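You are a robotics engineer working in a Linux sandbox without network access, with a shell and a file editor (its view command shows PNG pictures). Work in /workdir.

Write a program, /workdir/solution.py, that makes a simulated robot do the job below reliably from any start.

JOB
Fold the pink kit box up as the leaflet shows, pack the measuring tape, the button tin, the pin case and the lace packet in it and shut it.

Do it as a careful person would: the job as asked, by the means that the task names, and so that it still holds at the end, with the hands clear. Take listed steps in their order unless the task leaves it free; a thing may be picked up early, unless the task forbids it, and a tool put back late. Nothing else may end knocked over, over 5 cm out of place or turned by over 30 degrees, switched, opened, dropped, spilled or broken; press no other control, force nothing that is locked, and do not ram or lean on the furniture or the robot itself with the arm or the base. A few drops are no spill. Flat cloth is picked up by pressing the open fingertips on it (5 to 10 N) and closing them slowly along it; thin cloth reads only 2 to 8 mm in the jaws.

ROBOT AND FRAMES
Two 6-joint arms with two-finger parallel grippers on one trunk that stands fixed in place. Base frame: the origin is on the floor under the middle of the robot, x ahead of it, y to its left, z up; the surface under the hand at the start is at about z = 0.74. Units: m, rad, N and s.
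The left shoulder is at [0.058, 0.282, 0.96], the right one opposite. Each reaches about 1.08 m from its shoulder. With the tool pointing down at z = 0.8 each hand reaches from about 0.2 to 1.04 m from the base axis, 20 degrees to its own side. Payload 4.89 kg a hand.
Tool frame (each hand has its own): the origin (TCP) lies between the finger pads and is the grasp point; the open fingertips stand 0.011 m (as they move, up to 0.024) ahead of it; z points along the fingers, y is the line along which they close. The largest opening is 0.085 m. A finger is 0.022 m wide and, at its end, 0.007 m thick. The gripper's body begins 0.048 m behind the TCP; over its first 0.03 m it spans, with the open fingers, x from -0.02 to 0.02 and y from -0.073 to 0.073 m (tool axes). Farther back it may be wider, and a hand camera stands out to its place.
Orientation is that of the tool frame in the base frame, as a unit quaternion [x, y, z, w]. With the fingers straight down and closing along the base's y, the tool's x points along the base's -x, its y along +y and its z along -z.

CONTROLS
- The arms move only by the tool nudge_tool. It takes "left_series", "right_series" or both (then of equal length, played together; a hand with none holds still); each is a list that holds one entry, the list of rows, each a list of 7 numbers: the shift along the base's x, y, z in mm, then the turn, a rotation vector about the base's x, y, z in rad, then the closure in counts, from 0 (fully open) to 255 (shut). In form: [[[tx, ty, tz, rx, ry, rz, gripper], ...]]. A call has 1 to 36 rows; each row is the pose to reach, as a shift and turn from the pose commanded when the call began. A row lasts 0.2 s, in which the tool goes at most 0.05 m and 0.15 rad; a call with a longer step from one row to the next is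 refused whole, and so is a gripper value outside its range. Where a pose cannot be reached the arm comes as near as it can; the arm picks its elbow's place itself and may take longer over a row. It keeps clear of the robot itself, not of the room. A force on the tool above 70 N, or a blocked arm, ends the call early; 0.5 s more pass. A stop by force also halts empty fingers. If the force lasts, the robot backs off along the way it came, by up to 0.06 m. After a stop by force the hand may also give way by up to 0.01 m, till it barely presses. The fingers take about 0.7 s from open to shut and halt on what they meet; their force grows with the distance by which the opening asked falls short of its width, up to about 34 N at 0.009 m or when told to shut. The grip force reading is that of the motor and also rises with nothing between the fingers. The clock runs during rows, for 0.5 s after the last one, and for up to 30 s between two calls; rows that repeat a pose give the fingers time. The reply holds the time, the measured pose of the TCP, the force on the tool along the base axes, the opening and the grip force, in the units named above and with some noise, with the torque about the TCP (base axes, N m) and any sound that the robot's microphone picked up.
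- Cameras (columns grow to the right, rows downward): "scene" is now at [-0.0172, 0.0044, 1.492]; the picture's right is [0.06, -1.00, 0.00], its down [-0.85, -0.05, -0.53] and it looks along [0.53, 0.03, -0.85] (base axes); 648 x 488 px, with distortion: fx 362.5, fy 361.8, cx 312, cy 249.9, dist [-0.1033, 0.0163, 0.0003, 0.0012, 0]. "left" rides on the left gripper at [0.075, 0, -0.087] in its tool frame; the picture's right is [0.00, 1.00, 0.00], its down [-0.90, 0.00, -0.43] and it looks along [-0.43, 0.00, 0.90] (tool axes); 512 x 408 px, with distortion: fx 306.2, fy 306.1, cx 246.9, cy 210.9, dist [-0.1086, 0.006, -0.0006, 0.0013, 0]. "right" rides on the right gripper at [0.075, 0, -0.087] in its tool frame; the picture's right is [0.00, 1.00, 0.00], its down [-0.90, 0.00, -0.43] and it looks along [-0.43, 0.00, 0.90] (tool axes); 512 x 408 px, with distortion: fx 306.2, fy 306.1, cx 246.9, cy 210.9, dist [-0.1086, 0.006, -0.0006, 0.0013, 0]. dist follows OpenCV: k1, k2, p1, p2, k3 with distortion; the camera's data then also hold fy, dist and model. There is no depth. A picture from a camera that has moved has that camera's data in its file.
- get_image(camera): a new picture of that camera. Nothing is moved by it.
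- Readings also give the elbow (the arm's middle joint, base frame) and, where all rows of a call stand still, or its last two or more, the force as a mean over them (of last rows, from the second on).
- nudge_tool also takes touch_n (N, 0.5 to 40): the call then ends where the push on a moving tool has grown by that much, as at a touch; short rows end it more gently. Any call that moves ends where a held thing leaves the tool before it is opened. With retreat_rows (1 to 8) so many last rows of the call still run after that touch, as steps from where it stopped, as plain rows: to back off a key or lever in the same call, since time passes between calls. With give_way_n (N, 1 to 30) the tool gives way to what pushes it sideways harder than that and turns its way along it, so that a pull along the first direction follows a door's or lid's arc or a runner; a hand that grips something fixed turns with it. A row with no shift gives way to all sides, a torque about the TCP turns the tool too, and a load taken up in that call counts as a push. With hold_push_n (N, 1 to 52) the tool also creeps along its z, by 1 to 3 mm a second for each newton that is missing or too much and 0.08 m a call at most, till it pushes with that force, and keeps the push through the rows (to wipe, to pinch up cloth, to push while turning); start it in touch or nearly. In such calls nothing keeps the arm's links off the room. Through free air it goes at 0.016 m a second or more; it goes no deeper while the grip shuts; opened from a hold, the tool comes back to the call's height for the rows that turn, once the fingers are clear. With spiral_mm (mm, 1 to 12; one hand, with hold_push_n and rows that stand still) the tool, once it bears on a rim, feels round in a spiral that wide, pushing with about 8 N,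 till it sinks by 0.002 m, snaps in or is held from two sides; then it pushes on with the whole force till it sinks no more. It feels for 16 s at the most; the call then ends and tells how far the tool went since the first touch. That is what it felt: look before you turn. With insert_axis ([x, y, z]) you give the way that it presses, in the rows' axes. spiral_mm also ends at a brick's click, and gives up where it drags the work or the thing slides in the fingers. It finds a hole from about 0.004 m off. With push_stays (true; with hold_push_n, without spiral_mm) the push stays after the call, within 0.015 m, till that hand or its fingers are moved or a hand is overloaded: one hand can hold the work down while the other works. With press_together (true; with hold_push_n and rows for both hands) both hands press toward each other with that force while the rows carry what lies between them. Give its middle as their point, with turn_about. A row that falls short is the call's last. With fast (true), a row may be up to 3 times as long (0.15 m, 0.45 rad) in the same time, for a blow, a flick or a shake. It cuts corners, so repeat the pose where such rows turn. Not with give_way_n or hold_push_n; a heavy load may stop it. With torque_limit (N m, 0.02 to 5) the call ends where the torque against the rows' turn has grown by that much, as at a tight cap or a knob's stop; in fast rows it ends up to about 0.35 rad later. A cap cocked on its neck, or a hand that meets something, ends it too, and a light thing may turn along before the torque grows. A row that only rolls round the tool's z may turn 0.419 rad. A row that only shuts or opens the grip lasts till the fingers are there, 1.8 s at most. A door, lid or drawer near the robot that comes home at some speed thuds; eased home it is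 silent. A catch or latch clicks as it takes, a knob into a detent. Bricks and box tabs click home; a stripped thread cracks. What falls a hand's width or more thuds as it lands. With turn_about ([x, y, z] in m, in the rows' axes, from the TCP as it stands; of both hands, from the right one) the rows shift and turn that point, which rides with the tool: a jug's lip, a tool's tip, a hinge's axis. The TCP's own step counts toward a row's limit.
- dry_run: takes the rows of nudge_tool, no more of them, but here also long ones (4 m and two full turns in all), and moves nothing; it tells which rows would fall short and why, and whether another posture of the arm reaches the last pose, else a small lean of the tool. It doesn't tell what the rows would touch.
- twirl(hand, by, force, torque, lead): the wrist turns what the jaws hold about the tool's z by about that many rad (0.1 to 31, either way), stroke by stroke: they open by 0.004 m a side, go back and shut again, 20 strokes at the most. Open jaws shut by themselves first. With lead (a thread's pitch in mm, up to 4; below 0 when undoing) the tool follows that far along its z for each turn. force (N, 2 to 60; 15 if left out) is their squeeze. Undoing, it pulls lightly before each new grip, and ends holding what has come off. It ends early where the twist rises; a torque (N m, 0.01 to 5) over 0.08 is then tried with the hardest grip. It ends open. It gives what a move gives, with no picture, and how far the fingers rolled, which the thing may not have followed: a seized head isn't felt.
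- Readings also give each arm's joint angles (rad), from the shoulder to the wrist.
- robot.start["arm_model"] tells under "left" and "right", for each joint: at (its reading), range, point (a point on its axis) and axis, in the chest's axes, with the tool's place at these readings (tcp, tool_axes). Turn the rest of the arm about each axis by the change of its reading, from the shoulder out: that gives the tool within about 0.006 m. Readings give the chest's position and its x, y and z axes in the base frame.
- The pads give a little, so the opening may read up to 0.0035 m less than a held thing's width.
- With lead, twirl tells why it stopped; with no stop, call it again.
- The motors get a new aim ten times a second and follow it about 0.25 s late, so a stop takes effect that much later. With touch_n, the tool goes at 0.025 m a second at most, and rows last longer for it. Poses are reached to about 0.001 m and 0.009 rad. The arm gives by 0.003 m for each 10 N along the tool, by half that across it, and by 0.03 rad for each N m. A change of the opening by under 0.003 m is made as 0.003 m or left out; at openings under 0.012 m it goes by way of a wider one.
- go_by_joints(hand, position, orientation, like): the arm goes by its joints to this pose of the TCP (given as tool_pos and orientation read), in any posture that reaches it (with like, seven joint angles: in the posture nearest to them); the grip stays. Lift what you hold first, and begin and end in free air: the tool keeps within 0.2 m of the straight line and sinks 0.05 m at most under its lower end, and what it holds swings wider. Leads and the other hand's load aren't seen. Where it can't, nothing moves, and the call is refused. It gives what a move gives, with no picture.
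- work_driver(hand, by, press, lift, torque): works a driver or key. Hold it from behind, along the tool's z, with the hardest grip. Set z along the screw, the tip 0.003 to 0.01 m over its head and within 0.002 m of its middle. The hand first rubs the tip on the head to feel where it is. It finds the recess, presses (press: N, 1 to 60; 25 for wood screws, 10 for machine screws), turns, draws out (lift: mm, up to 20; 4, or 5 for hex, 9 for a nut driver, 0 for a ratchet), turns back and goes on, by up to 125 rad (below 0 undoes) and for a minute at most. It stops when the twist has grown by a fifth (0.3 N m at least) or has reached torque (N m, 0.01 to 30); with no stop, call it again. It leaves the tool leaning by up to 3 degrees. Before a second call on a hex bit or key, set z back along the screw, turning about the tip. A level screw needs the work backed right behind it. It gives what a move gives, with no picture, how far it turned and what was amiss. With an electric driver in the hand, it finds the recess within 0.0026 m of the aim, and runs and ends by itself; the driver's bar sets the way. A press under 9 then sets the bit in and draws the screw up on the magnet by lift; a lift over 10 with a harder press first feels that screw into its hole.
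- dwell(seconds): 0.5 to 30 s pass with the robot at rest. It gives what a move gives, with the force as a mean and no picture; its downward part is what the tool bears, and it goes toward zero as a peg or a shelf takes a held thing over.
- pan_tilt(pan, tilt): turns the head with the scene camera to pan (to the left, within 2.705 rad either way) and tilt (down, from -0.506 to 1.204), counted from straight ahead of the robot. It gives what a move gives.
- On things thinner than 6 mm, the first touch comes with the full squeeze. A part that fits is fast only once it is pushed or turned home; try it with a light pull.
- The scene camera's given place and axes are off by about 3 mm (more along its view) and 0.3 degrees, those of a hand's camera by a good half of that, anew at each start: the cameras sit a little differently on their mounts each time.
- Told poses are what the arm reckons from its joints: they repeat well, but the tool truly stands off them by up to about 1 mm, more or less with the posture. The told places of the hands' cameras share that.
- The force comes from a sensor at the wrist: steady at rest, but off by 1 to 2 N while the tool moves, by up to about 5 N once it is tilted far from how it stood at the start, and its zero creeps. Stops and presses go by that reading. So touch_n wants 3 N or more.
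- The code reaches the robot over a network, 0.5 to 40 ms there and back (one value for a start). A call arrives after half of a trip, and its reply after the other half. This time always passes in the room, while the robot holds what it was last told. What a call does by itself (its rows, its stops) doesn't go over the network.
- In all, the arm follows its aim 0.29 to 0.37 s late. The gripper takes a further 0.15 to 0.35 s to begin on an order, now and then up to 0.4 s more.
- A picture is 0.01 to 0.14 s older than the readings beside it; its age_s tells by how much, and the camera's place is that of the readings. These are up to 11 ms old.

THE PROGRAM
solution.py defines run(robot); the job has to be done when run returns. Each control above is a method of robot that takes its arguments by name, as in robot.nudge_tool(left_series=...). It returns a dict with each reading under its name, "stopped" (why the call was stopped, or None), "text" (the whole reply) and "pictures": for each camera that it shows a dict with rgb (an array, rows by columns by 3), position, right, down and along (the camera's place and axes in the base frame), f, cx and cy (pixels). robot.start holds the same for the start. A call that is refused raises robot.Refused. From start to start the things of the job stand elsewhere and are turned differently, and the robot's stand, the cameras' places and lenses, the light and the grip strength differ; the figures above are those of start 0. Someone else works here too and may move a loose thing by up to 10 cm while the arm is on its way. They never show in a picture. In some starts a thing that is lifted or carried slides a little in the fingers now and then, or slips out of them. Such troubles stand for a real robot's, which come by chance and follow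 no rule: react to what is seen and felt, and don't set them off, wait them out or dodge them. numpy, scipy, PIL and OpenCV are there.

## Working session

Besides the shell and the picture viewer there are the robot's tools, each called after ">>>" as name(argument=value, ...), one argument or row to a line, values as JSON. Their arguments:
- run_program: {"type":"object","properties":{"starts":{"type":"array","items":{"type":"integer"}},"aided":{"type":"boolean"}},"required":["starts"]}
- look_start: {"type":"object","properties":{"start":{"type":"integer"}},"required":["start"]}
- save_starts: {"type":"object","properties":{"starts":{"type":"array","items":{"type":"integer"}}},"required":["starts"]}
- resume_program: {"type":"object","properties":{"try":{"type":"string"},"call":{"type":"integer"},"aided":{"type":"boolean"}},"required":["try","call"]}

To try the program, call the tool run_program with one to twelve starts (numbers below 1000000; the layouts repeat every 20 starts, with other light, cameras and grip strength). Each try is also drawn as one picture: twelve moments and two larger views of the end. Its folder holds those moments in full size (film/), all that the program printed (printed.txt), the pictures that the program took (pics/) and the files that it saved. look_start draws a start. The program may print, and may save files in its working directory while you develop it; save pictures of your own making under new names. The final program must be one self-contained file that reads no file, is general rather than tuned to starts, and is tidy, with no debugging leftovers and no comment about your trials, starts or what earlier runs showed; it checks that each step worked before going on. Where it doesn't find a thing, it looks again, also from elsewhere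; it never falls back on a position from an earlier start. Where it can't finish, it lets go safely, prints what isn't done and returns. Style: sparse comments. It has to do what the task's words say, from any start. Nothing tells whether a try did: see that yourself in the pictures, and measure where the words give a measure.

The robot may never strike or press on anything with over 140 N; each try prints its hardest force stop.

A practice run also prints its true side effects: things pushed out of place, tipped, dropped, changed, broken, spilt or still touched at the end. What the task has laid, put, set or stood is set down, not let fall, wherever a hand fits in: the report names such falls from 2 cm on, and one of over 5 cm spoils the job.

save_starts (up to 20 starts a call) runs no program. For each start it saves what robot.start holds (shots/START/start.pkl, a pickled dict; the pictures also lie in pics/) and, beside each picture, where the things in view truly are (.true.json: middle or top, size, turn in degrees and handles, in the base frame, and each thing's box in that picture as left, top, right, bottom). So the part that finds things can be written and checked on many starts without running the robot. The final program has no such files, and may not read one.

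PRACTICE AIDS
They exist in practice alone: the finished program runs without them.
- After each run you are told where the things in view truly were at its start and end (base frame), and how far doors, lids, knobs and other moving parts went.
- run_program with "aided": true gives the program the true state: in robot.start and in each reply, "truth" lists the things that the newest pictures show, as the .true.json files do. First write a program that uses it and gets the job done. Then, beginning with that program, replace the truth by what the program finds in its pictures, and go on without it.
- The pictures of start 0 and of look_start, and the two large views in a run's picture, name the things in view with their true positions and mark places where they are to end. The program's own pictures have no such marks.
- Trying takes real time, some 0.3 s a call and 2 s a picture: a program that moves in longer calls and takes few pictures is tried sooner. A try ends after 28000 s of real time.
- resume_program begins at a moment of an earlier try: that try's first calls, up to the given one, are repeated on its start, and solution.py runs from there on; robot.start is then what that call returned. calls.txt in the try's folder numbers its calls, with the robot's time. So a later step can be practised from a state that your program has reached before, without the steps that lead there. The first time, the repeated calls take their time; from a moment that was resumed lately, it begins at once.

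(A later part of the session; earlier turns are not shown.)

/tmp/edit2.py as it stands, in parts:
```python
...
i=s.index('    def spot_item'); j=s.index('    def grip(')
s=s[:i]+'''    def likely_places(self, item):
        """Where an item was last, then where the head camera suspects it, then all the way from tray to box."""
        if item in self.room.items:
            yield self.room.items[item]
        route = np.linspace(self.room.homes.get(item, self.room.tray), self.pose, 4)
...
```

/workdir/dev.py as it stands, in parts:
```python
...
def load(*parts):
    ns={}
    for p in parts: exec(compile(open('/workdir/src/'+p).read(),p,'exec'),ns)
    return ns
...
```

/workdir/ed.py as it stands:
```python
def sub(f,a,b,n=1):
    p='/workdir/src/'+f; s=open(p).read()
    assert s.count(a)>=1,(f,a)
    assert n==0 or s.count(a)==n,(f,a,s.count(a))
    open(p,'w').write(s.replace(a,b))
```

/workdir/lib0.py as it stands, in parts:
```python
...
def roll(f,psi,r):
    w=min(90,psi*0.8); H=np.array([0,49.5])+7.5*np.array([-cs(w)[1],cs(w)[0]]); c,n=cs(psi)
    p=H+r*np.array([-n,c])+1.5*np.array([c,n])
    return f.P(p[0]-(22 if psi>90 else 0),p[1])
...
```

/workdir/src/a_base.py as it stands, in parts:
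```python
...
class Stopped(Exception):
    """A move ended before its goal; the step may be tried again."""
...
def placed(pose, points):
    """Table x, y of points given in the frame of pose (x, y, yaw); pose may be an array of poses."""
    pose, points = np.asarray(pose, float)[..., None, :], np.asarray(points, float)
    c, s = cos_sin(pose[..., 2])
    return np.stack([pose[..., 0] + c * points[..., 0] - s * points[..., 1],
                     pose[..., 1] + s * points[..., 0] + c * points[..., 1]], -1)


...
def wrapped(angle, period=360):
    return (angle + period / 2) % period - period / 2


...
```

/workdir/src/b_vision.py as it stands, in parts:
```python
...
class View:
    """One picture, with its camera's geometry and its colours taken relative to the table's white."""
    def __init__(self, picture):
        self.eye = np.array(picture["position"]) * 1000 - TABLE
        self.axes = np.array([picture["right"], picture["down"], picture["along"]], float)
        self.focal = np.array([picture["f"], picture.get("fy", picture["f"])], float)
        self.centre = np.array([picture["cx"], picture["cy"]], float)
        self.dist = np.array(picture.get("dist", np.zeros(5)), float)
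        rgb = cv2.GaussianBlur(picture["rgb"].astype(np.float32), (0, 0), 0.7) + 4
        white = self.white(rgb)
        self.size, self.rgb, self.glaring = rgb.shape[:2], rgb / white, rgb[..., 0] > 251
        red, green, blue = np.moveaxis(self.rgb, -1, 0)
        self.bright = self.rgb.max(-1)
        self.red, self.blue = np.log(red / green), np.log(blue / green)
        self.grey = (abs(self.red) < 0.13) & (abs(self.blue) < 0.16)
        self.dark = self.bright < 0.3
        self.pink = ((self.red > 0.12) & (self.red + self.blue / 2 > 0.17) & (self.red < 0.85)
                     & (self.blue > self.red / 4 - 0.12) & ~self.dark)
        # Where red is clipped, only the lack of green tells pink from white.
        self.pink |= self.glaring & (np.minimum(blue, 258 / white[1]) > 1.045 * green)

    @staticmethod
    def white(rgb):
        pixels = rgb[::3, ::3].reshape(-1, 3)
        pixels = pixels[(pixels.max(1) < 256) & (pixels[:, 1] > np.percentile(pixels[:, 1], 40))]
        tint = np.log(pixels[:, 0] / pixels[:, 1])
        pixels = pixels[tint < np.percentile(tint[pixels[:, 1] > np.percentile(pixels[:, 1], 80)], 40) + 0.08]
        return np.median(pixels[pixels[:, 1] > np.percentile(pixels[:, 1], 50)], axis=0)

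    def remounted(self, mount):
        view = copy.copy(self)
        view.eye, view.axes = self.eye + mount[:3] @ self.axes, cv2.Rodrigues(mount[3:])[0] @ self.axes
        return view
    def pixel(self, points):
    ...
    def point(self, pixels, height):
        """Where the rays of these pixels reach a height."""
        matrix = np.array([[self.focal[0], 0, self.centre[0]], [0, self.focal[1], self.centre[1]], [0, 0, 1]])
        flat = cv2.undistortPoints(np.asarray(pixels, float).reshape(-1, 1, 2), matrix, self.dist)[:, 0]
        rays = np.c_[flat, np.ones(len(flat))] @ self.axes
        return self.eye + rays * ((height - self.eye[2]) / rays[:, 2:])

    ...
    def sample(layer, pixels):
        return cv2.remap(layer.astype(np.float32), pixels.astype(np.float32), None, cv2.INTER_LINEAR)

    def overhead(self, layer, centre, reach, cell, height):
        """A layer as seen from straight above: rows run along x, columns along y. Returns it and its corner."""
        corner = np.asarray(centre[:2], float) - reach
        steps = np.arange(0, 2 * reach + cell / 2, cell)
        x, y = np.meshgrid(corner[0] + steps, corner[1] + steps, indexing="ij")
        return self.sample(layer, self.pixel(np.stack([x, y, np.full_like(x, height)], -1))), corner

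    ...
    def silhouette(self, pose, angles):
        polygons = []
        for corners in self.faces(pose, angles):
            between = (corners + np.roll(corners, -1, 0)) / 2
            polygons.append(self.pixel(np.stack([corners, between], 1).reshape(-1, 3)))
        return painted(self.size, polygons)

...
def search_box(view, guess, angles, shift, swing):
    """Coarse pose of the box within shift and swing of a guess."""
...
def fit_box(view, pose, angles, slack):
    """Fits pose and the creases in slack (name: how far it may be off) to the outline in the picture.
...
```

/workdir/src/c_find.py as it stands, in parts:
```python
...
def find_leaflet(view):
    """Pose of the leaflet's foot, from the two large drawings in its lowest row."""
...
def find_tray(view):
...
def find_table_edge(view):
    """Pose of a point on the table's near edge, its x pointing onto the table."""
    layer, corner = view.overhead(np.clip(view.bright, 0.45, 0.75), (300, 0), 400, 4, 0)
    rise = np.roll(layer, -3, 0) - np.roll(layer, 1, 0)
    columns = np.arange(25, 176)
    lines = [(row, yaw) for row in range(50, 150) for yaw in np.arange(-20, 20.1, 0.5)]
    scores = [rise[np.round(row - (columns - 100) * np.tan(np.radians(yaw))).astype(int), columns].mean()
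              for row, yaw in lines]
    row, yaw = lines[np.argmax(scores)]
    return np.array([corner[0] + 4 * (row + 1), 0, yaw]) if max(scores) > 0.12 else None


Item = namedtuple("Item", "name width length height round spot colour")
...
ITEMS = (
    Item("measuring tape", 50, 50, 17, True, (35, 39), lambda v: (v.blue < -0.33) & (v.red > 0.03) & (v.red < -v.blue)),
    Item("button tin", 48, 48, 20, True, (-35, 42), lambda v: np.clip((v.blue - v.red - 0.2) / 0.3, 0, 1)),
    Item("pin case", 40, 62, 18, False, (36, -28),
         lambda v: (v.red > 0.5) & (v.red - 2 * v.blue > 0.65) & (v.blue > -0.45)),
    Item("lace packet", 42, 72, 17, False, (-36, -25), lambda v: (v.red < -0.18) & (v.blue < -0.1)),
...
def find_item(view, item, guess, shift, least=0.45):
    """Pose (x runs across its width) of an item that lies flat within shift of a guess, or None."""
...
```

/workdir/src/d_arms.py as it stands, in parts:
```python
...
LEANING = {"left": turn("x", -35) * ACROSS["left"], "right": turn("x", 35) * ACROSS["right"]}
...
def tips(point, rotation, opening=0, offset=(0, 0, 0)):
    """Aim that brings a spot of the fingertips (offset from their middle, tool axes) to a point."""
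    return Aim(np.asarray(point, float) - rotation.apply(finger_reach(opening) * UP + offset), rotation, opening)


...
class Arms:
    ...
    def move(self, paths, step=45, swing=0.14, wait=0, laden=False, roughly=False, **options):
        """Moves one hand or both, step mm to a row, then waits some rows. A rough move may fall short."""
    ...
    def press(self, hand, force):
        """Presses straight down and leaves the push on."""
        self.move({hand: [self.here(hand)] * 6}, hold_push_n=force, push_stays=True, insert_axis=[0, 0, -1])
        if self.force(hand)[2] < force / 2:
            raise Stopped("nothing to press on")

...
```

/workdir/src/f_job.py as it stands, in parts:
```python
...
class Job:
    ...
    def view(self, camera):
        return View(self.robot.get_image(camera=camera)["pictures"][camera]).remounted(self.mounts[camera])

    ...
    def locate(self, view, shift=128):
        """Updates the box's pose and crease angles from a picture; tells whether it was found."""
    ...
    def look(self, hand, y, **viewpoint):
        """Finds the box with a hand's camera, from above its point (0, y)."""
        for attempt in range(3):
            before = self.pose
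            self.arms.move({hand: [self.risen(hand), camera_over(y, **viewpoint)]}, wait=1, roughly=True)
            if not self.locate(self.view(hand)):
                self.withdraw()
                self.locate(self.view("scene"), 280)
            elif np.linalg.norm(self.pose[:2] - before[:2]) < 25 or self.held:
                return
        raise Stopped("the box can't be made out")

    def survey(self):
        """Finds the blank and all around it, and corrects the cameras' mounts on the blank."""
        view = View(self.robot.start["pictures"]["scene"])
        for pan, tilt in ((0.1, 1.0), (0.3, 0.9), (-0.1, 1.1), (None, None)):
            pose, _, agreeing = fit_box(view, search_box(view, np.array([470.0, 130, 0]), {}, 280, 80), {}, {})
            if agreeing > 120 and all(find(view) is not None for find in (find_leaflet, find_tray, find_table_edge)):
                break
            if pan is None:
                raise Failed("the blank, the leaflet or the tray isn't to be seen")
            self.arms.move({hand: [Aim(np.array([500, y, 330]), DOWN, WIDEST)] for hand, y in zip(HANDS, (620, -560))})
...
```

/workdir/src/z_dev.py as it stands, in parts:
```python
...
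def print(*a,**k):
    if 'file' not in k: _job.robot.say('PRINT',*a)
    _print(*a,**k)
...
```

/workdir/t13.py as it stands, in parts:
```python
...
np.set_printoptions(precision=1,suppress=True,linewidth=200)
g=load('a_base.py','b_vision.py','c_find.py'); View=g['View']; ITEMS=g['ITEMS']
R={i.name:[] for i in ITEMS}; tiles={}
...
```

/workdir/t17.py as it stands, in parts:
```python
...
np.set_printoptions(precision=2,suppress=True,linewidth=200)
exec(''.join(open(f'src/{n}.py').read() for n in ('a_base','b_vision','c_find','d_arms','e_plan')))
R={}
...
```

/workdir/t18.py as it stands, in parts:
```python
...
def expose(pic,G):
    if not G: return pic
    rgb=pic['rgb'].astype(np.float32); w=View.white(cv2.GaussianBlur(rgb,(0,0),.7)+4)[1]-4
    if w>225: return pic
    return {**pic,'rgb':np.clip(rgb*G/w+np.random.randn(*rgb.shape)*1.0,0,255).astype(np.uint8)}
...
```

```bash
cd /workdir && python - <<'EOF'
from ed import sub
sub('c_find.py','''    Item("measuring tape", 50, 50, 17, True, (35, 39), lambda v: (v.blue < -0.33) & (v.red > 0.03) & (v.red < -v.blue)),
''','''    Item("measuring tape", 50, 50, 17, True, (35, 39),
         lambda v: (v.blue < -0.33) & ((v.red > 0.03) | v.glaring) & (v.red < -v.blue)),
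''')
sub('f_job.py','''        before = self.pose
        if not self.locate(self.view(worker)) or np.linalg.norm(self.pose[:2] - before[:2]) > 15:
            raise Stopped("the box isn't where it was")
        self.arms.move({hand: [tips((0, y, z), LEANING[hand], opening) for z in (90, 12)]})
        self.held = hand, y
        self.arms.press(hand, force)
        before = self.pose
        if not self.locate(self.view(worker)) or np.linalg.norm(self.pose[:2] - before[:2]) > 8:
            raise Stopped("the box isn't where it was")
''','''        self.confirm(worker, 15)
        self.arms.move({hand: [tips((0, y, z), LEANING[hand], opening) for z in (90, 12)]})
        self.held = hand, y
        self.arms.press(hand, force)
        self.confirm(worker, 8)
''')
sub('f_job.py','''    def survey(self):
''','''    def confirm(self, camera, leeway):
        """Refines the box's pose while the other hand hides part of it; in the end a free look counts more."""
        pose, angles = self.pose, self.angles
        if not self.locate(self.view(camera)) or np.linalg.norm(self.pose[:2] - pose[:2]) > leeway:
            if self.tries < 3:
                raise Stopped("the box isn't where it was")
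            self.arms.frame, self.angles = pose, angles

    def survey(self):
''')
EOF
cat > t20.py <<'EOF'
import pickle,sys,numpy as np,cv2,glob,os,re,json
np.set_printoptions(precision=1,suppress=True,linewidth=200); cv2.setNumThreads(1)
S=sys.argv[1]; G=float(sys.argv[2]); step=int(sys.argv[3])
exec(''.join(open(f'{S}/{n}.py').read() for n in ('a_base','b_vision','c_find','d_arms','e_plan','f_job')))
def expose(pic,G):
    if not G: return pic
    rgb=pic['rgb'].astype(np.float32); w=np.percentile(cv2.GaussianBlur(rgb,(0,0),.7)[...,1],90)
    return {**pic,'rgb':np.clip(rgb*G/w+np.random.randn(*rgb.shape)*(1.0 if G>w else 2.5),0,255).astype(np.uint8)}
R=[]; EDGE={}
for d in sorted(glob.glob('shots/*'),key=lambda d:int(d[6:]))[::step]:
    s=pickle.load(open(d+'/start.pkl','rb')); T=json.load(open(d+'/pics/000_scene.true.json')); T={t['name']:t for t in (T if isinstance(T,list) else T['things'])}
    v=View(expose(s['pictures']['scene'],G)); c=lambda n:np.array(T[n]['centre'][:2])*1000 if n in T else None
    pose,_,ag=fit_box(v,search_box(v,np.array([470.0,130,0]),{},280,80),{},{})
    lf,tr,ed=find_leaflet(v),find_tray(v),find_table_edge(v)
    dist=lambda p,n:(999 if p is None else -1 if c(n) is None else np.linalg.norm(p[:2]-c(n)))
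    its=[dist(find_item(v,i,tr,280),i.name) if tr is not None else 999 for i in ITEMS]
    k=int(d[6:])%20; e=999 if ed is None else abs(ed[0]-EDGE.setdefault(k,ed[0]))
    r=[dist(pose,'pink kit box'),ag,dist(lf,'box leaflet'),dist(tr,'notions tray'),e,*its]; R.append(r)
    if r[0]>12 or ag<=120 or r[2]>90 or r[3]>15 or e>15 or max(its)>15: print(d,np.array(r))
print(G,len(R)); print(np.percentile(R,[0,50,100],axis=0))
EOF
export OMP_NUM_THREADS=1 OPENBLAS_NUM_THREADS=1
python t19.py src 300 3 > o1.txt & python t19.py src 105 3 > o2.txt; wait; cat o1.txt o2.txt
python t20.py src 0 1 > o1.txt & (python t20.py src 250 3;  python t20.py src 110 3) > o2.txt; wait; cat o1.txt o2.txt
```

```text
runs/056_start53 277 pin case [99. 99. 99.] 99 False
src 300.0 bad 1
measuring tape 12 [ 1.3  2.5 11.3  0. ] [ 3.9  2.9 12.8  0. ]
pin case 14 [2.2 4.7 0.  0. ] [140.  99.  99.   0.]
lace packet 12 [1.7 0.8 1.  0. ] [3.7 1.7 3.6 0. ]
button tin 12 [1.3 1.1 8.4 0. ] [ 2.9  2.3 13.1  0. ]
runs/056_start40 223 pin case [ 2.8  3.  -5.8] 0 False
runs/056_start53 277 pin case [ 1.9  4.1 -5.4] 0 False
src 105.0 bad 2
measuring tape 12 [ 1.3  2.5 10.3  0. ] [ 3.9  3.  12.9  0. ]
pin case 14 [1.9 4.4 0.  0. ] [4.5 5.8 0.7 0. ]
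lace packet 12 [1.9 0.9 1.2 0. ] [3.6 2.2 3.5 0. ]
button tin 12 [1.4 1.3 6.3 0. ] [ 2.8  2.2 11.3  0. ]
shots/0 [  4.5 236.  105.7   5.7   0.    4.2   5.7   5.    5. ]
shots/2 [  1.  237.  100.3   4.5   0.    2.2   3.2   2.2   2.2]
shots/3 [  3.5 239.   98.6   3.6   0.    2.8   2.2   3.2   4.1]
shots/4 [  1.9 235.   99.8  -1.    0.    1.    1.    1.4   0. ]
shots/5 [  3.7 238.   96.2  -1.    0.    8.1   4.1   6.1   7. ]
shots/7 [  2.9 229.  101.2   4.1   0.    1.    2.2   0.    0. ]
shots/8 [  6.1 220.   96.1  -1.    0.    8.1   8.    9.2   9.8]
shots/9 [  4.7 237.   93.8  -1.    0.    8.5   6.4   8.6   9.4]
shots/10 [  2.4 238.   96.8  -1.    0.    3.    1.4   2.    2.2]
shots/12 [  9.9 232.   84.2   9.5   0.   16.8  12.4  13.   13. ]
shots/13 [  6.9 237.  105.9   6.1   0.    1.4   4.1   4.5   2.8]
shots/16 [  5.5 237.   95.3   6.3   0.    8.5   7.    7.1   7.1]
shots/18 [  1.9 234.   96.5  -1.    0.    5.4   1.    4.    5. ]
shots/19 [  5.7 222.   98.2   8.5   0.    8.5   7.2   7.8   9.2]
shots/75 [  5.2 234.   92.1  -1.  160.    7.3   6.7   7.6   9.8]
shots/5000 [  3.7 213.  101.8  -1.    4.    2.    1.4   2.    1.4]
shots/5001 [  3.9 205.   97.9   1.4  12.    0.    2.2   1.4   3.2]
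shots/5002 [  8.  237.   90.4  -1.    8.   13.    9.2   9.1   9.1]
shots/5004 [  5.9 220.  105.2  -1.    0.    1.4   3.2   2.2   2.2]
shots/5005 [  4.3 238.  103.1   4.1   8.    2.2   3.6   3.    2. ]
shots/5006 [ 10.1 237.  999.   -1.   16.   14.4  11.2  15.3  16.6]
shots/5007 [  6.8 228.   89.8  -1.  132.   14.    8.   10.2  10. ]
shots/5008 [  3.4 220.   94.8   2.8   0.    3.2   2.8   4.1   6.1]
shots/5009 [  6.5 223.   91.   -1.    0.   10.    8.1  12.   13. ]
shots/5010 [  5.  234.   90.4   3.2   4.   10.    5.1   7.1   7.1]
shots/5011 [  4.2 236.  103.2   5.8   8.    2.8   5.    3.6   2.8]
shots/5012 [  2.8 231.  999.    3.2   8.    1.4   3.2   2.    1.4]
shots/5013 [  4.  235.   93.6   5.4   4.    9.2   5.8   5.8   5.8]
shots/5014 [  5.3 236.  103.5   2.    4.    2.2   3.    2.2   2.2]
shots/5015 [  5.6 222.   -1.    5.8  16.    7.8   5.7  10.   12.1]
shots/5016 [  3.3 219.  999.   -1.    0.   11.    5.    7.1   7.3]
shots/5017 [  4.9 230.   90.9   6.1   4.    7.    5.1   8.1  10. ]
shots/5018 [  1.7 203.  999.    1.4   0.    5.8   2.2   4.2   3.6]
shots/5019 [  4.4 216.   95.9   3.    4.    5.4   2.2   4.1   5.4]
shots/5020 [  2.1 238.  101.3   4.    4.    2.8   3.    3.6   3.6]
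shots/5022 [  6.1 233.   95.2   7.2   4.    9.5   6.7   6.3   7.3]
shots/5024 [  5.4 238.   92.5  -1.    4.    8.1   4.    6.    6.1]
shots/5025 [  2.1 222.  999.    5.    8.    1.4   2.    0.    0. ]
shots/5027 [  5.8 232.   91.6   4.1   8.    9.1   7.    8.    8. ]
shots/5028 [  5.  222.  999.   -1.    0.    8.6   7.1   9.4  10.3]
shots/5029 [  3.1 235.   97.4  -1.    0.    6.1   5.    5.4   7.3]
shots/5030 [ 13.5 237.   84.2  12.1  12.   19.   14.3  16.2  15.2]
shots/5031 [  3.  236.   97.7  -1.    4.    6.3   4.5   5.    4.2]
shots/5032 [  4.2 238.   94.6  -1.    4.    7.3   3.6   4.1   3.6]
shots/5033 [  5.1 209.   97.2   3.6   4.    5.    4.1   3.2   3.6]
shots/5034 [  3.7 235.  999.   -1.  156.    1.    3.6   1.4   1.4]
shots/5037 [  6.6 239.   95.6   5.4   4.    7.2   6.7   7.1   7.1]
shots/5040 [  5.7 231.   91.    8.    8.    7.1   6.    9.   10. ]
shots/5041 [ 10.1 234.   95.9  11.    8.    8.2   8.1   9.5  10.4]
shots/5042 [  1.6 231.   94.5  -1.    0.    6.4   3.6   4.1   3.6]
shots/5044 [  6.9 234.  107.2   4.    4.    1.4   4.1   2.    3. ]
shots/5045 [  2.8 237.   99.    5.    0.    5.1   3.2   4.1   5.4]
shots/5046 [  5.6 239.  106.7   8.5   4.    4.1   8.6   6.4   6.3]
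shots/5047 [  4.  233.   98.    5.    8.    7.8   5.8   5.    5.8]
shots/5048 [  4.5 193.  999.    2.8   0.    3.6   4.    3.6   5. ]
shots/5049 [  7.2 236.  101.5   4.    4.    7.3   6.    7.3   6.3]
shots/5051 [  0.6 235.   96.3  -1.    4.    4.5   1.    2.    4. ]
shots/5052 [  6.1 238.   91.1   3.2   4.    9.4   5.    6.4   6.4]
shots/5053 [  3.5 236.   97.1   3.6   4.    5.4   2.2   3.    3.6]
shots/5054 [  6.7 231.  104.4  -1.   12.    5.1   8.2   6.3   4.1]
shots/5055 [  1.8 233.   -1.   -1.   16.    3.2   1.4   3.6   4.2]
shots/5056 [  1.6 237.   97.7   2.8   4.    2.2   2.    0.    1.4]
shots/5057 [  3.5 232.  100.2   3.6   4.    3.    1.4   2.    3.6]
shots/5059 [  5.8 236.   95.    8.1   8.    8.9   8.6   8.1   9.8]
shots/5060 [  0.2 236.   98.8  -1.    4.    2.    1.    1.    1. ]
shots/5061 [  3.8 218.  100.4   3.2   8.    2.2   4.    3.6   4.5]
shots/5062 [  3.6 239.  102.5  -1.    0.    2.    2.2   3.    2.2]
shots/5064 [  0.9 239.   99.4  -1.    4.    5.    2.8   3.2   3.2]
shots/5065 [  1.2 239.  100.8   3.    4.    1.4   1.    1.4   1.4]
shots/5066 [  4.3 236.   93.8  -1.   12.    7.2   4.2   7.2   8.1]
shots/5067 [  4.  232.   95.4   1.    8.    8.2   5.    5.4   5.4]
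shots/5068 [  0.6 226.   98.2   2.8   0.    2.    1.    1.    2. ]
shots/5070 [  3.9 237.   99.8  -1.    4.    2.2   4.2   3.2   2.2]
shots/5071 [  9.3 237.   98.3  -1.    0.   12.    8.5  10.6   9.2]
shots/5072 [  0.6 212.   96.7  -1.    8.    4.1   0.    2.2   2.2]
shots/5073 [  4.2 233.   94.6  -1.    8.    7.    5.1   5.    6. ]
shots/5074 [  3.3 234.   92.1  -1.    0.   10.    5.    7.    7.3]
shots/5076 [  8.4 219.  999.   -1.    8.   14.1   8.5   9.2   9.2]
shots/5077 [  3.3 236.   94.6   3.6   4.    4.5   3.6   5.4   5.4]
0.0 100
[[  0.2 193.   -1.   -1.    0.    0.    0.    0.    0. ]
 [  4.3 234.   95.9   2.9   4.    6.3   4.5   5.4   5.8]
 [ 13.5 239.  999.   12.6 160.   19.   14.3  16.2  16.6]]
shots/0 [  4.5 225.  105.7   5.7   0.    4.2   5.7   4.2   5.7]
shots/3 [  3.5 238.   98.7   6.7   0.    2.8   2.2   3.2   4.1]
shots/9 [  4.6 235.   93.5  -1.    0.    7.8   6.4   7.8  10. ]
shots/12 [  9.  216.   84.5  11.4   0.   16.8  12.4  13.4  13. ]
shots/18 [  2.3 235.   96.2  -1.    0.    5.4   1.    4.1   5.4]
shots/5000 [  4.4 213.  101.8  -1.    4.    2.    1.4   2.    1.4]
shots/5006 [  9.5 237.   -1.   -1.   16.   14.4  11.2  15.3  16.6]
shots/5009 [  5.9 220.   91.1  -1.    4.   10.    8.1  12.   13. ]
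shots/5012 [  3.4 204.  999.    7.6  12.    1.    3.2   2.    1.4]
shots/5018 [  0.9 237.   96.6   5.1   0.    5.8   1.4   4.2   4.2]
shots/5024 [  5.  239.   92.9  -1.    0.    8.1   4.    6.    6.1]
shots/5027 [  5.6 233.   91.7   4.1   0.    9.1   7.    7.1   8. ]
shots/5030 [ 13.4 239.   84.1  12.1   0.   19.   14.3  16.2  16.2]
shots/5033 [  5.2 217.   97.    3.6   0.    5.    4.1   5.    3.6]
shots/5042 [  1.6 229.   94.4  -1.    0.    6.4   3.6   4.1   3.6]
shots/5045 [  3.  237.   99.    5.    0.    5.1   3.2   4.1   5.4]
shots/5048 [  4.  183.  999.    2.8   0.    3.6   4.    3.6   5. ]
shots/5051 [  0.2 234.   96.4  -1.    0.    4.5   1.    2.    4. ]
shots/5054 [  7.  230.  104.6  -1.    0.    5.1   8.2   6.3   4.1]
shots/5057 [  4.2 231.  100.3   3.6   0.    3.    1.4   2.    3.2]
shots/5060 [  0.3 238.   98.8  -1.    4.    2.    1.    1.    1. ]
shots/5066 [  4.5 227.   92.3  -1.   12.    7.2   4.2   7.2   8.1]
shots/5072 [  1.  222.   97.4  -1.   12.    4.1   0.    2.2   2.2]
shots/5075 [  3.4 224.   -1.    3.2 148.    5.1   3.    6.3   6.1]
250.0 34
[[  0.2 183.   -1.   -1.    0.    1.    0.    1.    1. ]
 [  4.5 230.5  92.6   3.    0.    6.1   4.4   6.2   5.9]
 [ 13.4 239.  999.   12.6 148.   19.   14.3  16.2  16.6]]
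shots/0 [  4.6 230.  105.8   5.7   0.    4.2   5.7   5.    5. ]
shots/3 [  3.5 238.   98.3   3.6   0.    2.8   2.2   3.2   4.1]
shots/9 [  4.9 237.   93.8  -1.    0.    7.8   6.4   7.8   9.4]
shots/12 [ 10.4 227.   84.2   9.5   0.   16.8  12.4  13.9  13.4]
shots/18 [  1.8 236.   96.3  -1.    0.    5.4   0.    4.1   5. ]
shots/5000 [  3.  211.  101.8  -1.    4.    2.    1.4   2.2   1. ]
shots/5006 [ 10.1 235.  999.   -1.   16.   14.4  11.2  14.8  16.6]
shots/5009 [  6.8 224.   90.9  -1.    0.   10.    8.1  12.   13. ]
shots/5012 [  2.7 231.  999.    3.2   8.    1.4   3.2   2.    1.4]
shots/5015 [  5.7 221.   -1.    5.8  16.    7.8   6.4  10.3  13.4]
shots/5018 [  1.6 210.  999.    1.4   0.    5.8   2.2   4.2   3.6]
shots/5024 [  5.4 234.   93.   -1.    0.    7.1   4.    6.    6.1]
shots/5027 [  5.7 228.   91.6   4.1   0.   10.    7.    8.    7. ]
shots/5030 [ 13.8 234.   84.1  12.1   0.   19.9  15.2  16.2  16.2]
shots/5033 [  5.3 226.   97.    3.6   0.    5.    4.1   2.    3.2]
shots/5042 [  2.  224.   94.2  -1.    0.    6.4   3.6   4.1   3.6]
shots/5045 [  2.7 236.   98.9   3.    0.    5.1   3.2   4.1   4.5]
shots/5048 [  4.5 199.  999.    2.8   0.    3.6   4.    3.6   5. ]
shots/5051 [  0.5 233.   95.9  -1.    0.    4.5   1.4   2.    4. ]
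shots/5054 [  6.7 231.  104.3  -1.    0.    4.1   8.2   6.1   5.1]
shots/5057 [  3.7 232.  100.2   3.6   0.    3.    2.2   3.2   3.2]
shots/5060 [  0.3 235.   98.8  -1.    4.    2.    1.    1.    1. ]
shots/5066 [  4.2 235.   95.8  -1.   12.    7.2   4.2   7.2   8.6]
shots/5069 [ 10.7 226.   87.6  12.6   4.   12.4  10.4  13.3  15.3]
shots/5072 [  2.2 222.   96.9  -1.    8.    4.1   0.    2.8   2.2]
shots/5075 [  3.4 226.   -1.    3.2 160.    6.1   3.    4.5   6.1]
110.0 34
[[  0.3 199.   -1.   -1.    0.    1.4   0.    1.    1. ]
 [  4.7 231.   94.    2.8   0.    6.2   4.4   5.7   5.6]
 [ 13.8 239.  999.   12.6 160.   19.9  15.2  16.2  16.6]]
```

```bash
cd /workdir && grep -l pan_tilt runs/*/calls.txt; cat > t21.py <<'EOF'
import pickle,sys,numpy as np,cv2,glob,os,re,json
np.set_printoptions(precision=1,suppress=True,linewidth=200); cv2.setNumThreads(1)
exec(''.join(open(f'src/{n}.py').read() for n in ('a_base','b_vision','c_find','d_arms','e_plan','f_job')))
out=[]
for k in sys.argv[1:]:
    p=pickle.load(open(f'shots/{k}/start.pkl','rb'))['pictures']['scene']; v=View(p); a=p['rgb'][...,::-1].copy()
    e=find_table_edge(v); print(k,e,find_leaflet(v))
    if e is not None: cv2.polylines(a,[v.pixel(np.c_[placed(e,[(0,y) for y in range(-400,401,50)]),np.zeros(17)]).round().astype(np.int32)],False,(0,255,0),1)
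    cv2.putText(a,k,(5,20),0,.7,(0,0,255),2); out.append(a)
cv2.imwrite('pics/t21.png',np.vstack([np.hstack(out[i:i+3]) for i in range(0,len(out),3)]))
EOF
python t21.py 75 5007 5034 5012 5018 5048
```

```text
runs/052_start22/calls.txt
runs/052_start35/calls.txt
75 [180.   0.   1.] [752.  160.8   1.1]
5007 [104.    0.   13.5] [671.3 218.4 -10.2]
5034 [172.   0.   0.] None
5012 [196.   0.   0.] None
5018 [288.   0.   0.] None
5048 [192.    0.    1.5] None
```

View /workdir/pics/t21.png

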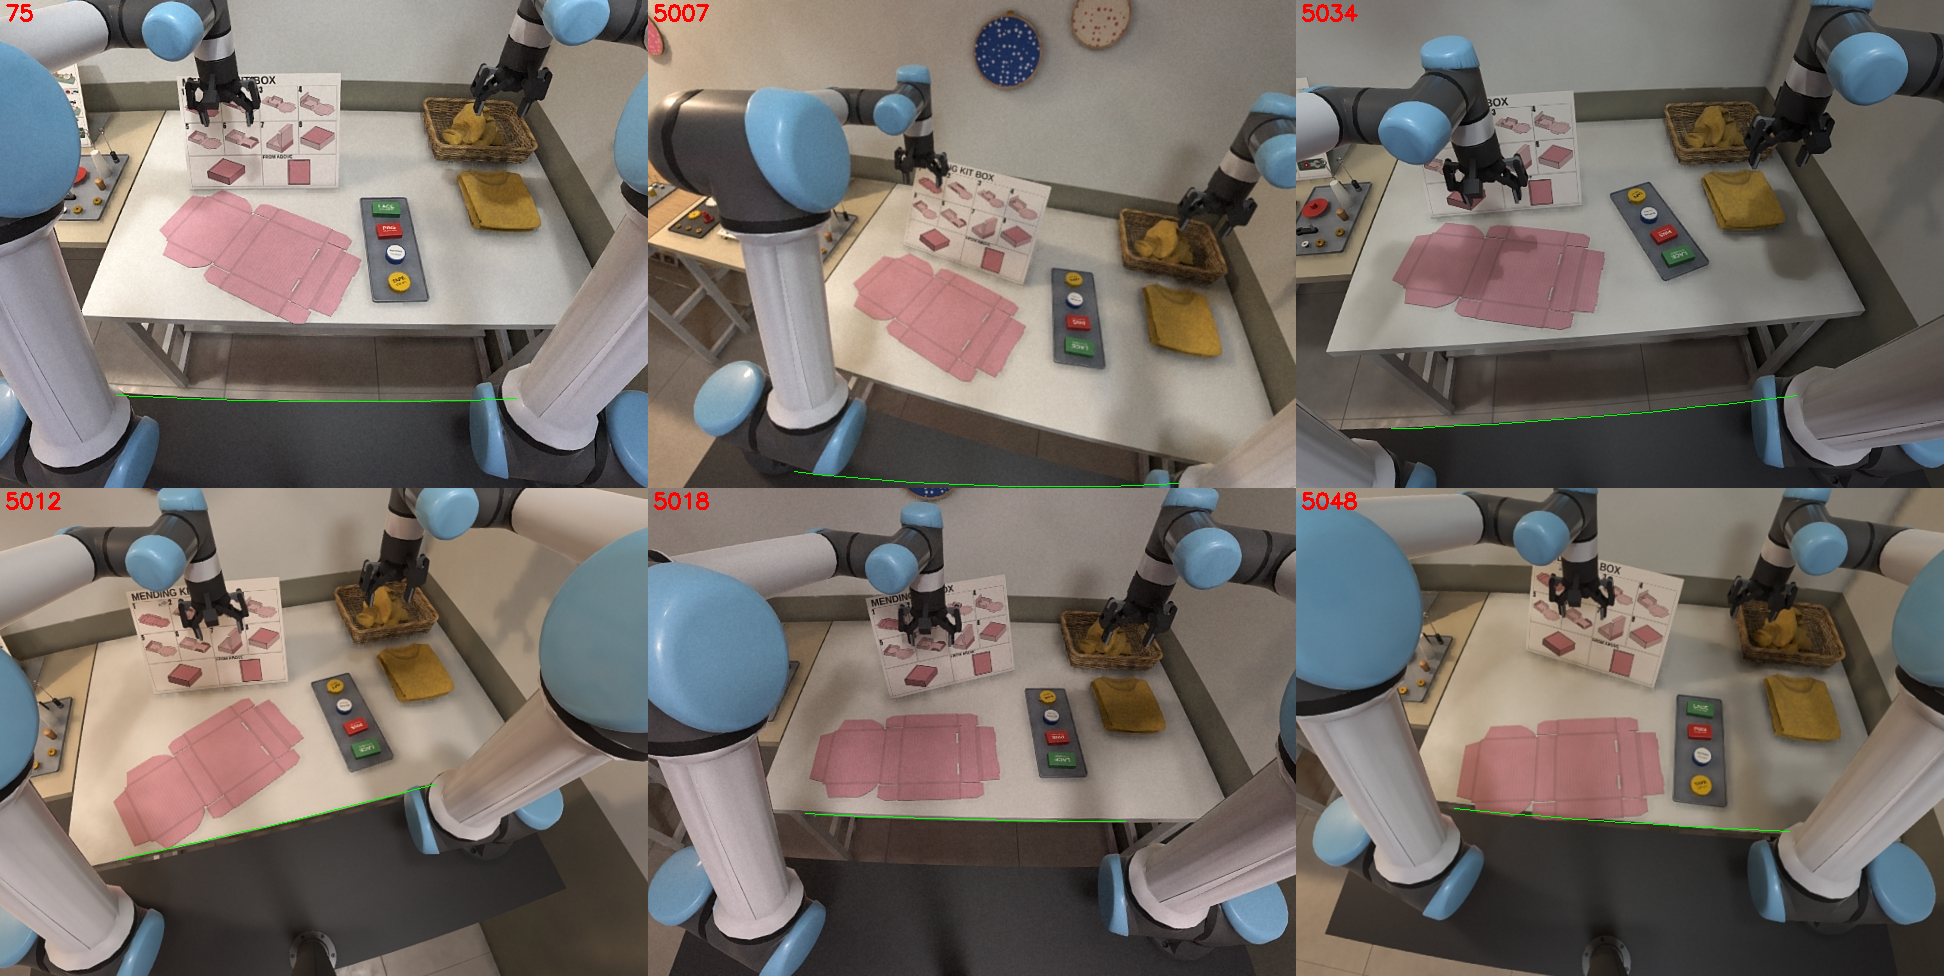

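```bash
cd /workdir && cat > t22.py <<'EOF'
import pickle,sys,numpy as np,cv2,glob,os,re,json
np.set_printoptions(precision=2,suppress=True,linewidth=200); cv2.setNumThreads(1)
exec(''.join(open(f'src/{n}.py').read() for n in ('a_base','b_vision','c_find','d_arms','e_plan','f_job')))
out=[]
for k in sys.argv[1:]:
    p=pickle.load(open(f'shots/{k}/start.pkl','rb'))['pictures']['scene']; view=View(p)
    mask = cv2.morphologyEx((view.pink & (view.red > 0.25)).astype(np.uint8), cv2.MORPH_CLOSE, np.ones((3, 3)))
    _, _, stats, centres = cv2.connectedComponentsWithStats(mask)
    points = view.point(centres[1:], 37.5)
    areas = stats[1:, 4] * (np.linalg.norm(points - view.eye, axis=1) / view.focal[0]) ** 2
    m=(areas>1500)&(points[:,0]>450)&(points[:,0]<900); print(k,np.c_[points[m,:2],areas[m]].round().tolist())
    out.append(np.vstack([p['rgb'][50:250,80:420,::-1],np.dstack([mask*255]*3)[50:250,80:420]]))
cv2.imwrite('pics/t22.png',np.vstack([np.hstack(out[i:i+5]) for i in range(0,len(out),5)]))
EOF
python t22.py 5006 5012 5016 5018 5025 5028 5034 5048 5076 5000
```

```text
5006 [[891.0, -84.0, 3091.0], [801.0, 196.0, 2730.0], [748.0, -12.0, 3986.0], [472.0, 120.0, 89519.0]]
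5012 [[805.0, -58.0, 3041.0], [665.0, 5.0, 4104.0]]
5016 [[851.0, -60.0, 4120.0], [841.0, 124.0, 2373.0], [485.0, 164.0, 88961.0]]
5018 []
5025 [[737.0, 113.0, 3080.0], [639.0, 354.0, 3622.0], [604.0, 157.0, 2837.0]]
5028 [[784.0, -44.0, 3208.0], [653.0, 26.0, 3940.0]]
5034 [[758.0, 114.0, 3986.0], [748.0, 325.0, 2557.0], [494.0, 192.0, 91474.0]]
5048 [[778.0, -37.0, 3159.0], [650.0, 30.0, 3523.0]]
5076 [[856.0, -60.0, 3867.0], [839.0, 166.0, 2301.0], [490.0, 169.0, 88118.0]]
5000 [[860.0, -38.0, 3024.0], [747.0, 226.0, 4576.0], [714.0, 26.0, 3877.0]]
```

View /workdir/pics/t22.png

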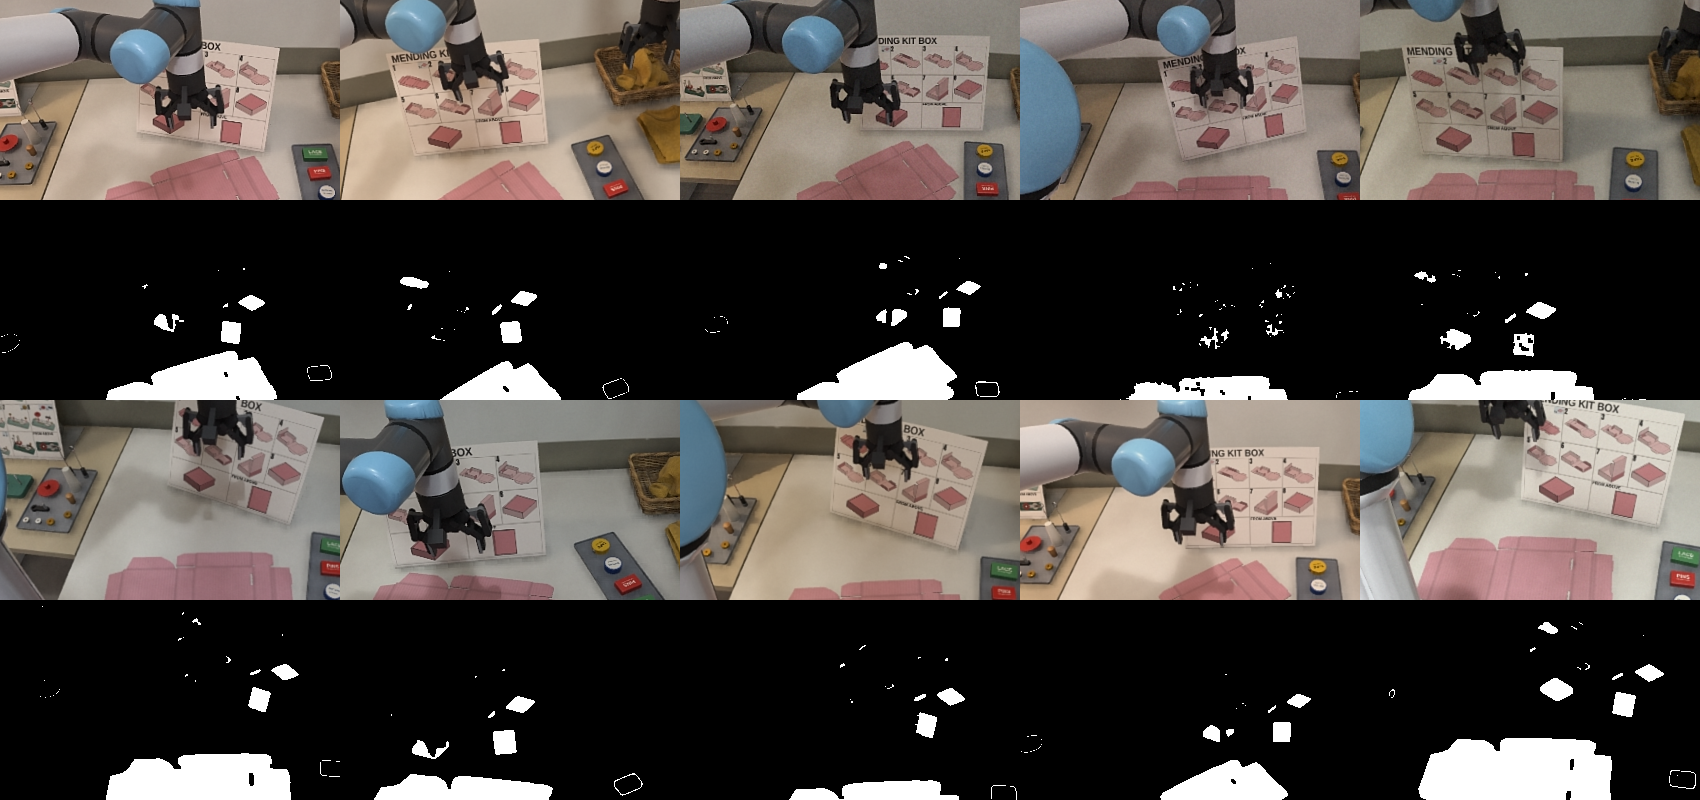

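```bash
cd /workdir && cat > t23.py <<'EOF'
import pickle,sys,numpy as np,cv2,glob,os,re,json
np.set_printoptions(precision=2,suppress=True,linewidth=200); cv2.setNumThreads(1)
exec(''.join(open(f'src/{n}.py').read() for n in ('a_base','b_vision','c_find','d_arms','e_plan','f_job')))
H=np.zeros((3,140,140))
for d in sorted(glob.glob('shots/*')):
    s=pickle.load(open(d+'/start.pkl','rb'))
    T=json.load(open(d+'/pics/000_scene.true.json')); T={t['name']:t for t in (T if isinstance(T,list) else T['things'])}
    b=T['pink kit box']; pose=[b['centre'][0]*1000,b['centre'][1]*1000,b['yaw']]
    for cam in ('scene','left'):
        v=View(s['pictures'][cam]); sil=v.silhouette(pose,{})
        inn=cv2.erode(sil,np.ones((11,11)))>0; near=cv2.dilate(sil,np.ones((51,51)))>0; out=~(cv2.dilate(sil,np.ones((15,15)))>0)
        for i,m in enumerate((inn,out&near,out&~near)):
            k=m&~v.dark; H[i]=np.maximum(H[i],np.histogram2d(v.red[k],v.blue[k],140,[[-.3,1.1],[-.9,.5]])[0])
        if d[6:] in('5018','5012','5025','5028','5048') and cam=='scene':
            k=out&near&(v.bright>.7); print(d,'card',np.percentile(v.red[inn],[5,50,95]),np.percentile(v.blue[inn],[5,50,95]),'table',np.percentile(v.red[k],[5,50,95]),np.percentile(v.blue[k],[5,50,95]))
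img=np.dstack([np.log1p(H[2]),np.log1p(H[1]),np.log1p(H[0])])
img=cv2.resize(np.clip(img/7*255,0,255).astype(np.uint8),None,fx=6,fy=6,interpolation=cv2.INTER_NEAREST)
P=lambda r,b:(int((b+.9)*600),int((r+.3)*600))
for r in (0,.2,.4,.6,.8): cv2.line(img,P(r,-.9),P(r,.5),(90,90,90),1)
for b in (-.6,-.4,-.2,0,.2): cv2.line(img,P(-.3,b),P(1.1,b),(90,90,90),1)
cv2.polylines(img,[np.array([P(.12,.5),P(.12,.1),P(.204,-.069),P(.85,.0925),P(.85,.5)])],False,(255,255,255),1)
cv2.imwrite('pics/t23.png',img)
EOF
python t23.py
```

```text
shots/5012 card [0.29 0.31 0.34] [0.02 0.04 0.06] table [0.   0.02 0.08] [-0.1  -0.05 -0.02]
shots/5018 card [0.33 0.36 0.39] [-0.03 -0.    0.01] table [0.04 0.05 0.1 ] [-0.15 -0.1  -0.08]
shots/5025 card [0.31 0.33 0.36] [-0.01  0.03  0.05] table [-0.    0.02  0.08] [-0.14 -0.07 -0.04]
shots/5028 card [0.28 0.3  0.32] [0.01 0.03 0.04] table [-0.01 -0.    0.02] [-0.09 -0.07 -0.05]
shots/5048 card [0.3  0.33 0.37] [-0.02  0.04  0.06] table [0.   0.03 0.06] [-0.1  -0.06 -0.01]
```

View /workdir/pics/t23.png

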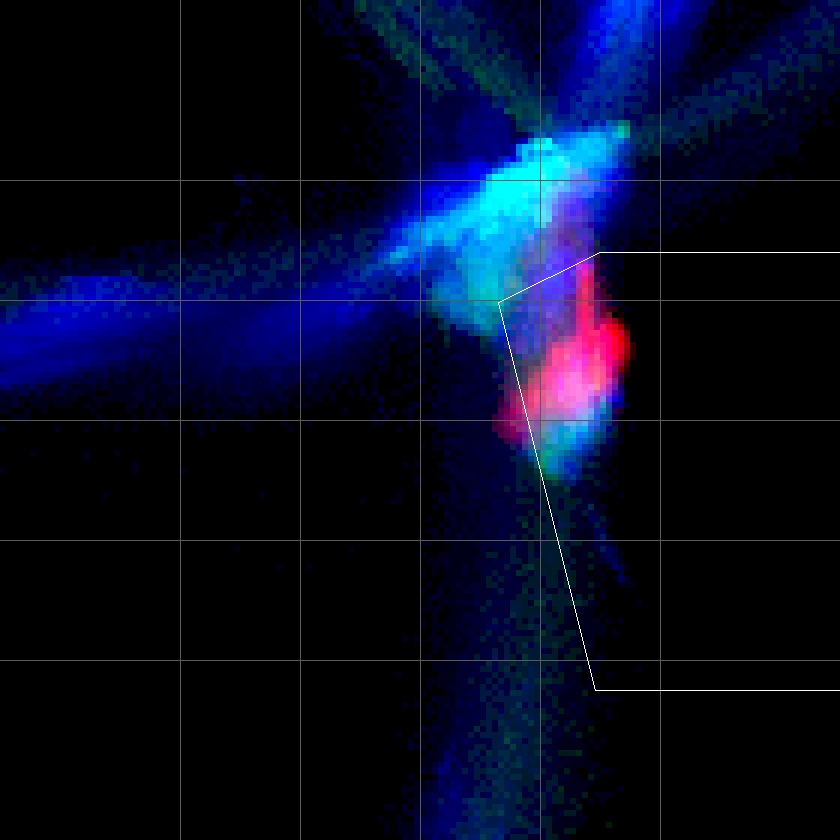

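```bash
cd /workdir && python - <<'EOF'
from ed import sub
sub('b_vision.py','''        white = self.white(rgb)
        self.size, self.rgb, self.glaring = rgb.shape[:2], rgb / white, rgb[..., 0] > 251
''','''        white = self.white(rgb)
        self.size, self.rgb, self.glaring = rgb.shape[:2], rgb / white, rgb[..., 0] > 251
''')
sub('b_vision.py','''(self.blue > self.red / 4 - 0.12)''','''(self.blue > self.red / 8 - 0.15)''')
sub('b_vision.py','''    @staticmethod
    def white(rgb):
        pixels = rgb[::3, ::3].reshape(-1, 3)
''','''    def white(self, rgb):
        pixels = self.overhead(rgb, (560, 50), 300, 4, 0)[0].reshape(-1, 3)
        pixels = pixels[pixels.min(1) > 0]
        if len(pixels) < 1500:
            pixels = rgb[::3, ::3].reshape(-1, 3)
''')
sub('c_find.py','''    rise = np.roll(layer, -3, 0) - np.roll(layer, 1, 0)
''','''    beyond = np.roll(cv2.blur(layer, (1, 25)), -15, 0)
    rise = np.roll(layer, -3, 0) - np.roll(layer, 1, 0) + beyond - 0.75
''')
sub('c_find.py','''max(scores) > 0.12''','''max(scores) > 0.08''')
s=open('t20.py').read()
s=s.replace("r[2]>90 or r[3]>15 or e>15 or max(its)>15","r[2]>115 or r[3]>15 or e>20 or max(its)>20")
open('t20.py','w').write(s)
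for f in ('t18.py',):
    s=open(f).read(); s=s.replace("w=View.white(cv2.GaussianBlur(rgb,(0,0),.7)+4)[1]-4","w=np.percentile(cv2.GaussianBlur(rgb,(0,0),.7)[...,1],90)"); open(f,'w').write(s)
EOF
export OMP_NUM_THREADS=1 OPENBLAS_NUM_THREADS=1
python t20.py src 0 1 > o1.txt & (python t20.py src 250 3;  python t20.py src 110 3; python t23.py) > o2.txt; wait; cat o1.txt o2.txt
```

```text
shots/6 [  8.7 237.   -1.   42.    0.    5.8   8.2   6.7   6.4]
shots/17 [  3.  222.   89.4  22.2   0.    6.3   4.1   9.2  11. ]
shots/5015 [  5.6 222.   -1.   21.6   0.    7.8   5.   10.   12.1]
shots/5016 [  3.2 218.  999.   -1.   16.   11.    5.    7.3   7.3]
shots/5030 [ 13.4 239.   84.2  12.1  12.   19.   14.3  16.2  16.2]
shots/5034 [  3.8 233.  999.   -1.    4.    1.    3.6   1.4   1.4]
shots/5046 [  5.6 238.  105.6  84.    4.    4.1   8.6   6.7   6.7]
shots/5048 [  5.3 226.   98.4  34.5   0.    3.6   4.1   4.5   5. ]
shots/5076 [  8.3 219.  999.   -1.   20.   14.3   8.5  10.4   9.2]
0.0 100
[[  0.2 191.   -1.   -1.    0.    0.    0.    0.    0. ]
 [  4.4 235.   95.8   3.    4.    6.2   4.3   5.4   5.8]
 [ 13.4 239.  999.   84.   20.   19.   14.3  16.2  17.5]]
shots/5030 [ 13.3 237.   84.1  15.8   0.   19.   14.3  16.2  16.2]
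250.0 34
[[  0.2 213.   -1.   -1.    0.    1.    0.    0.    1. ]
 [  4.6 233.5  93.3   2.1   0.    6.4   4.4   5.8   5.7]
 [ 13.3 239.  105.7  15.8  16.   19.   14.3  16.2  17.5]]
shots/6 [  8.7 234.   -1.   42.    0.    6.4   8.2   6.7   6.4]
shots/5015 [  5.5 218.   -1.   21.6   0.    8.6   5.8  10.   12.1]
shots/5030 [ 13.4 236.   84.1  12.1   0.   19.   15.2  16.6  16.2]
shots/5048 [  5.6 218.   98.3  34.5   0.    3.6   4.1   4.5   5. ]
110.0 34
[[  0.1 213.   -1.   -1.    0.    1.    0.    1.    1. ]
 [  4.8 231.   93.3   2.9   0.    6.4   4.2   5.4   5.9]
 [ 13.4 239.  105.5  42.   12.   19.   15.2  16.6  16.6]]
shots/5012 card [0.27 0.29 0.32] [0.05 0.07 0.09] table [-0.02  0.    0.05] [-0.06 -0.02  0.01]
shots/5018 card [0.28 0.31 0.34] [0.06 0.08 0.1 ] table [-0.01  0.    0.04] [-0.07 -0.01  0.01]
shots/5025 card [0.28 0.3  0.33] [0.05 0.08 0.1 ] table [-0.03 -0.01  0.05] [-0.09 -0.01  0.02]
shots/5028 card [0.27 0.29 0.31] [0.08 0.09 0.1 ] table [-0.02 -0.01  0.01] [-0.02 -0.01  0.01]
shots/5048 card [0.27 0.29 0.34] [0.02 0.09 0.11] table [-0.03 -0.    0.03] [-0.06 -0.01  0.03]
```

```bash
cd /workdir && grep -n "grey" src/*.py && cat > t24.py <<'EOF'
import pickle,sys,numpy as np,cv2,glob,os,re,json
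np.set_printoptions(precision=2,suppress=True,linewidth=200); cv2.setNumThreads(1)
exec(''.join(open(f'src/{n}.py').read() for n in ('a_base','b_vision','c_find','d_arms','e_plan','f_job')))
TR={}; D={}
for d in sorted(glob.glob('shots/*')):
    T=json.load(open(d+'/pics/000_scene.true.json')); T={t['name']:t for t in (T if isinstance(T,list) else T['things'])}
    if 'notions tray' in T: t=T['notions tray']; TR[int(d[6:])%20]=[t['centre'][0]*1000,t['centre'][1]*1000,t['yaw']+90]
R=[]
for d in sorted(glob.glob('shots/*')):
    k=int(d[6:])%20
    if k not in TR: continue
    v=View(pickle.load(open(d+'/start.pkl','rb'))['pictures']['scene'])
    pts=np.array([(x,y) for x in range(-140,141,10) for y in (-46,46)]); px=v.pixel(np.c_[placed(TR[k],pts),np.full(len(pts),4)])[None]
    t=find_tray(v); R.append([int(d[6:]),*(np.median(v.sample(l,px)) for l in (v.red,v.blue,v.bright)),np.hypot(*(t[:2]-TR[k][:2])) if t is not None else 999,wrapped(t[2]-TR[k][2],180) if t is not None else 99])
R=np.array(R); print(len(TR),len(R)); print(np.percentile(R[:,1:],[0,5,50,95,100],axis=0)); print(R[R[:,4]>15])
EOF
python t24.py
```

```text
src/b_vision.py:18:        self.grey = (abs(self.red) < 0.13) & (abs(self.blue) < 0.16)
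src/c_find.py:44:    slate = view.grey * np.clip((view.blue - view.red - 0.02) / 0.06, 0, 1)
src/c_find.py:45:    shade = view.grey * np.clip(-np.log(view.bright), 0, 0.7) / 0.4
20 100
[[ -0.08   0.07   0.43   0.    -8.  ]
 [ -0.07   0.08   0.5    1.41  -1.  ]
 [ -0.05   0.09   0.58   4.47   0.  ]
 [ -0.04   0.1    0.63  34.08   1.  ]
 [ -0.03   0.11   0.65 146.21   2.  ]]
[[  17.     -0.07    0.1     0.61   22.2    -1.  ]
 [5006.     -0.05    0.08    0.51   26.68    0.  ]
 [5007.     -0.06    0.11    0.49  146.21    0.  ]
 [5009.     -0.06    0.09    0.6    20.      0.  ]
 [5015.     -0.06    0.1     0.56   21.59    0.  ]
 [5026.     -0.06    0.08    0.53   34.06    0.  ]
 [5046.     -0.07    0.1     0.43   83.95   -8.  ]
 [5048.     -0.06    0.1     0.56   34.53    0.  ]
 [5074.     -0.05    0.08    0.55   36.06    1.  ]
 [   6.     -0.06    0.09    0.49   42.05    0.  ]]
```

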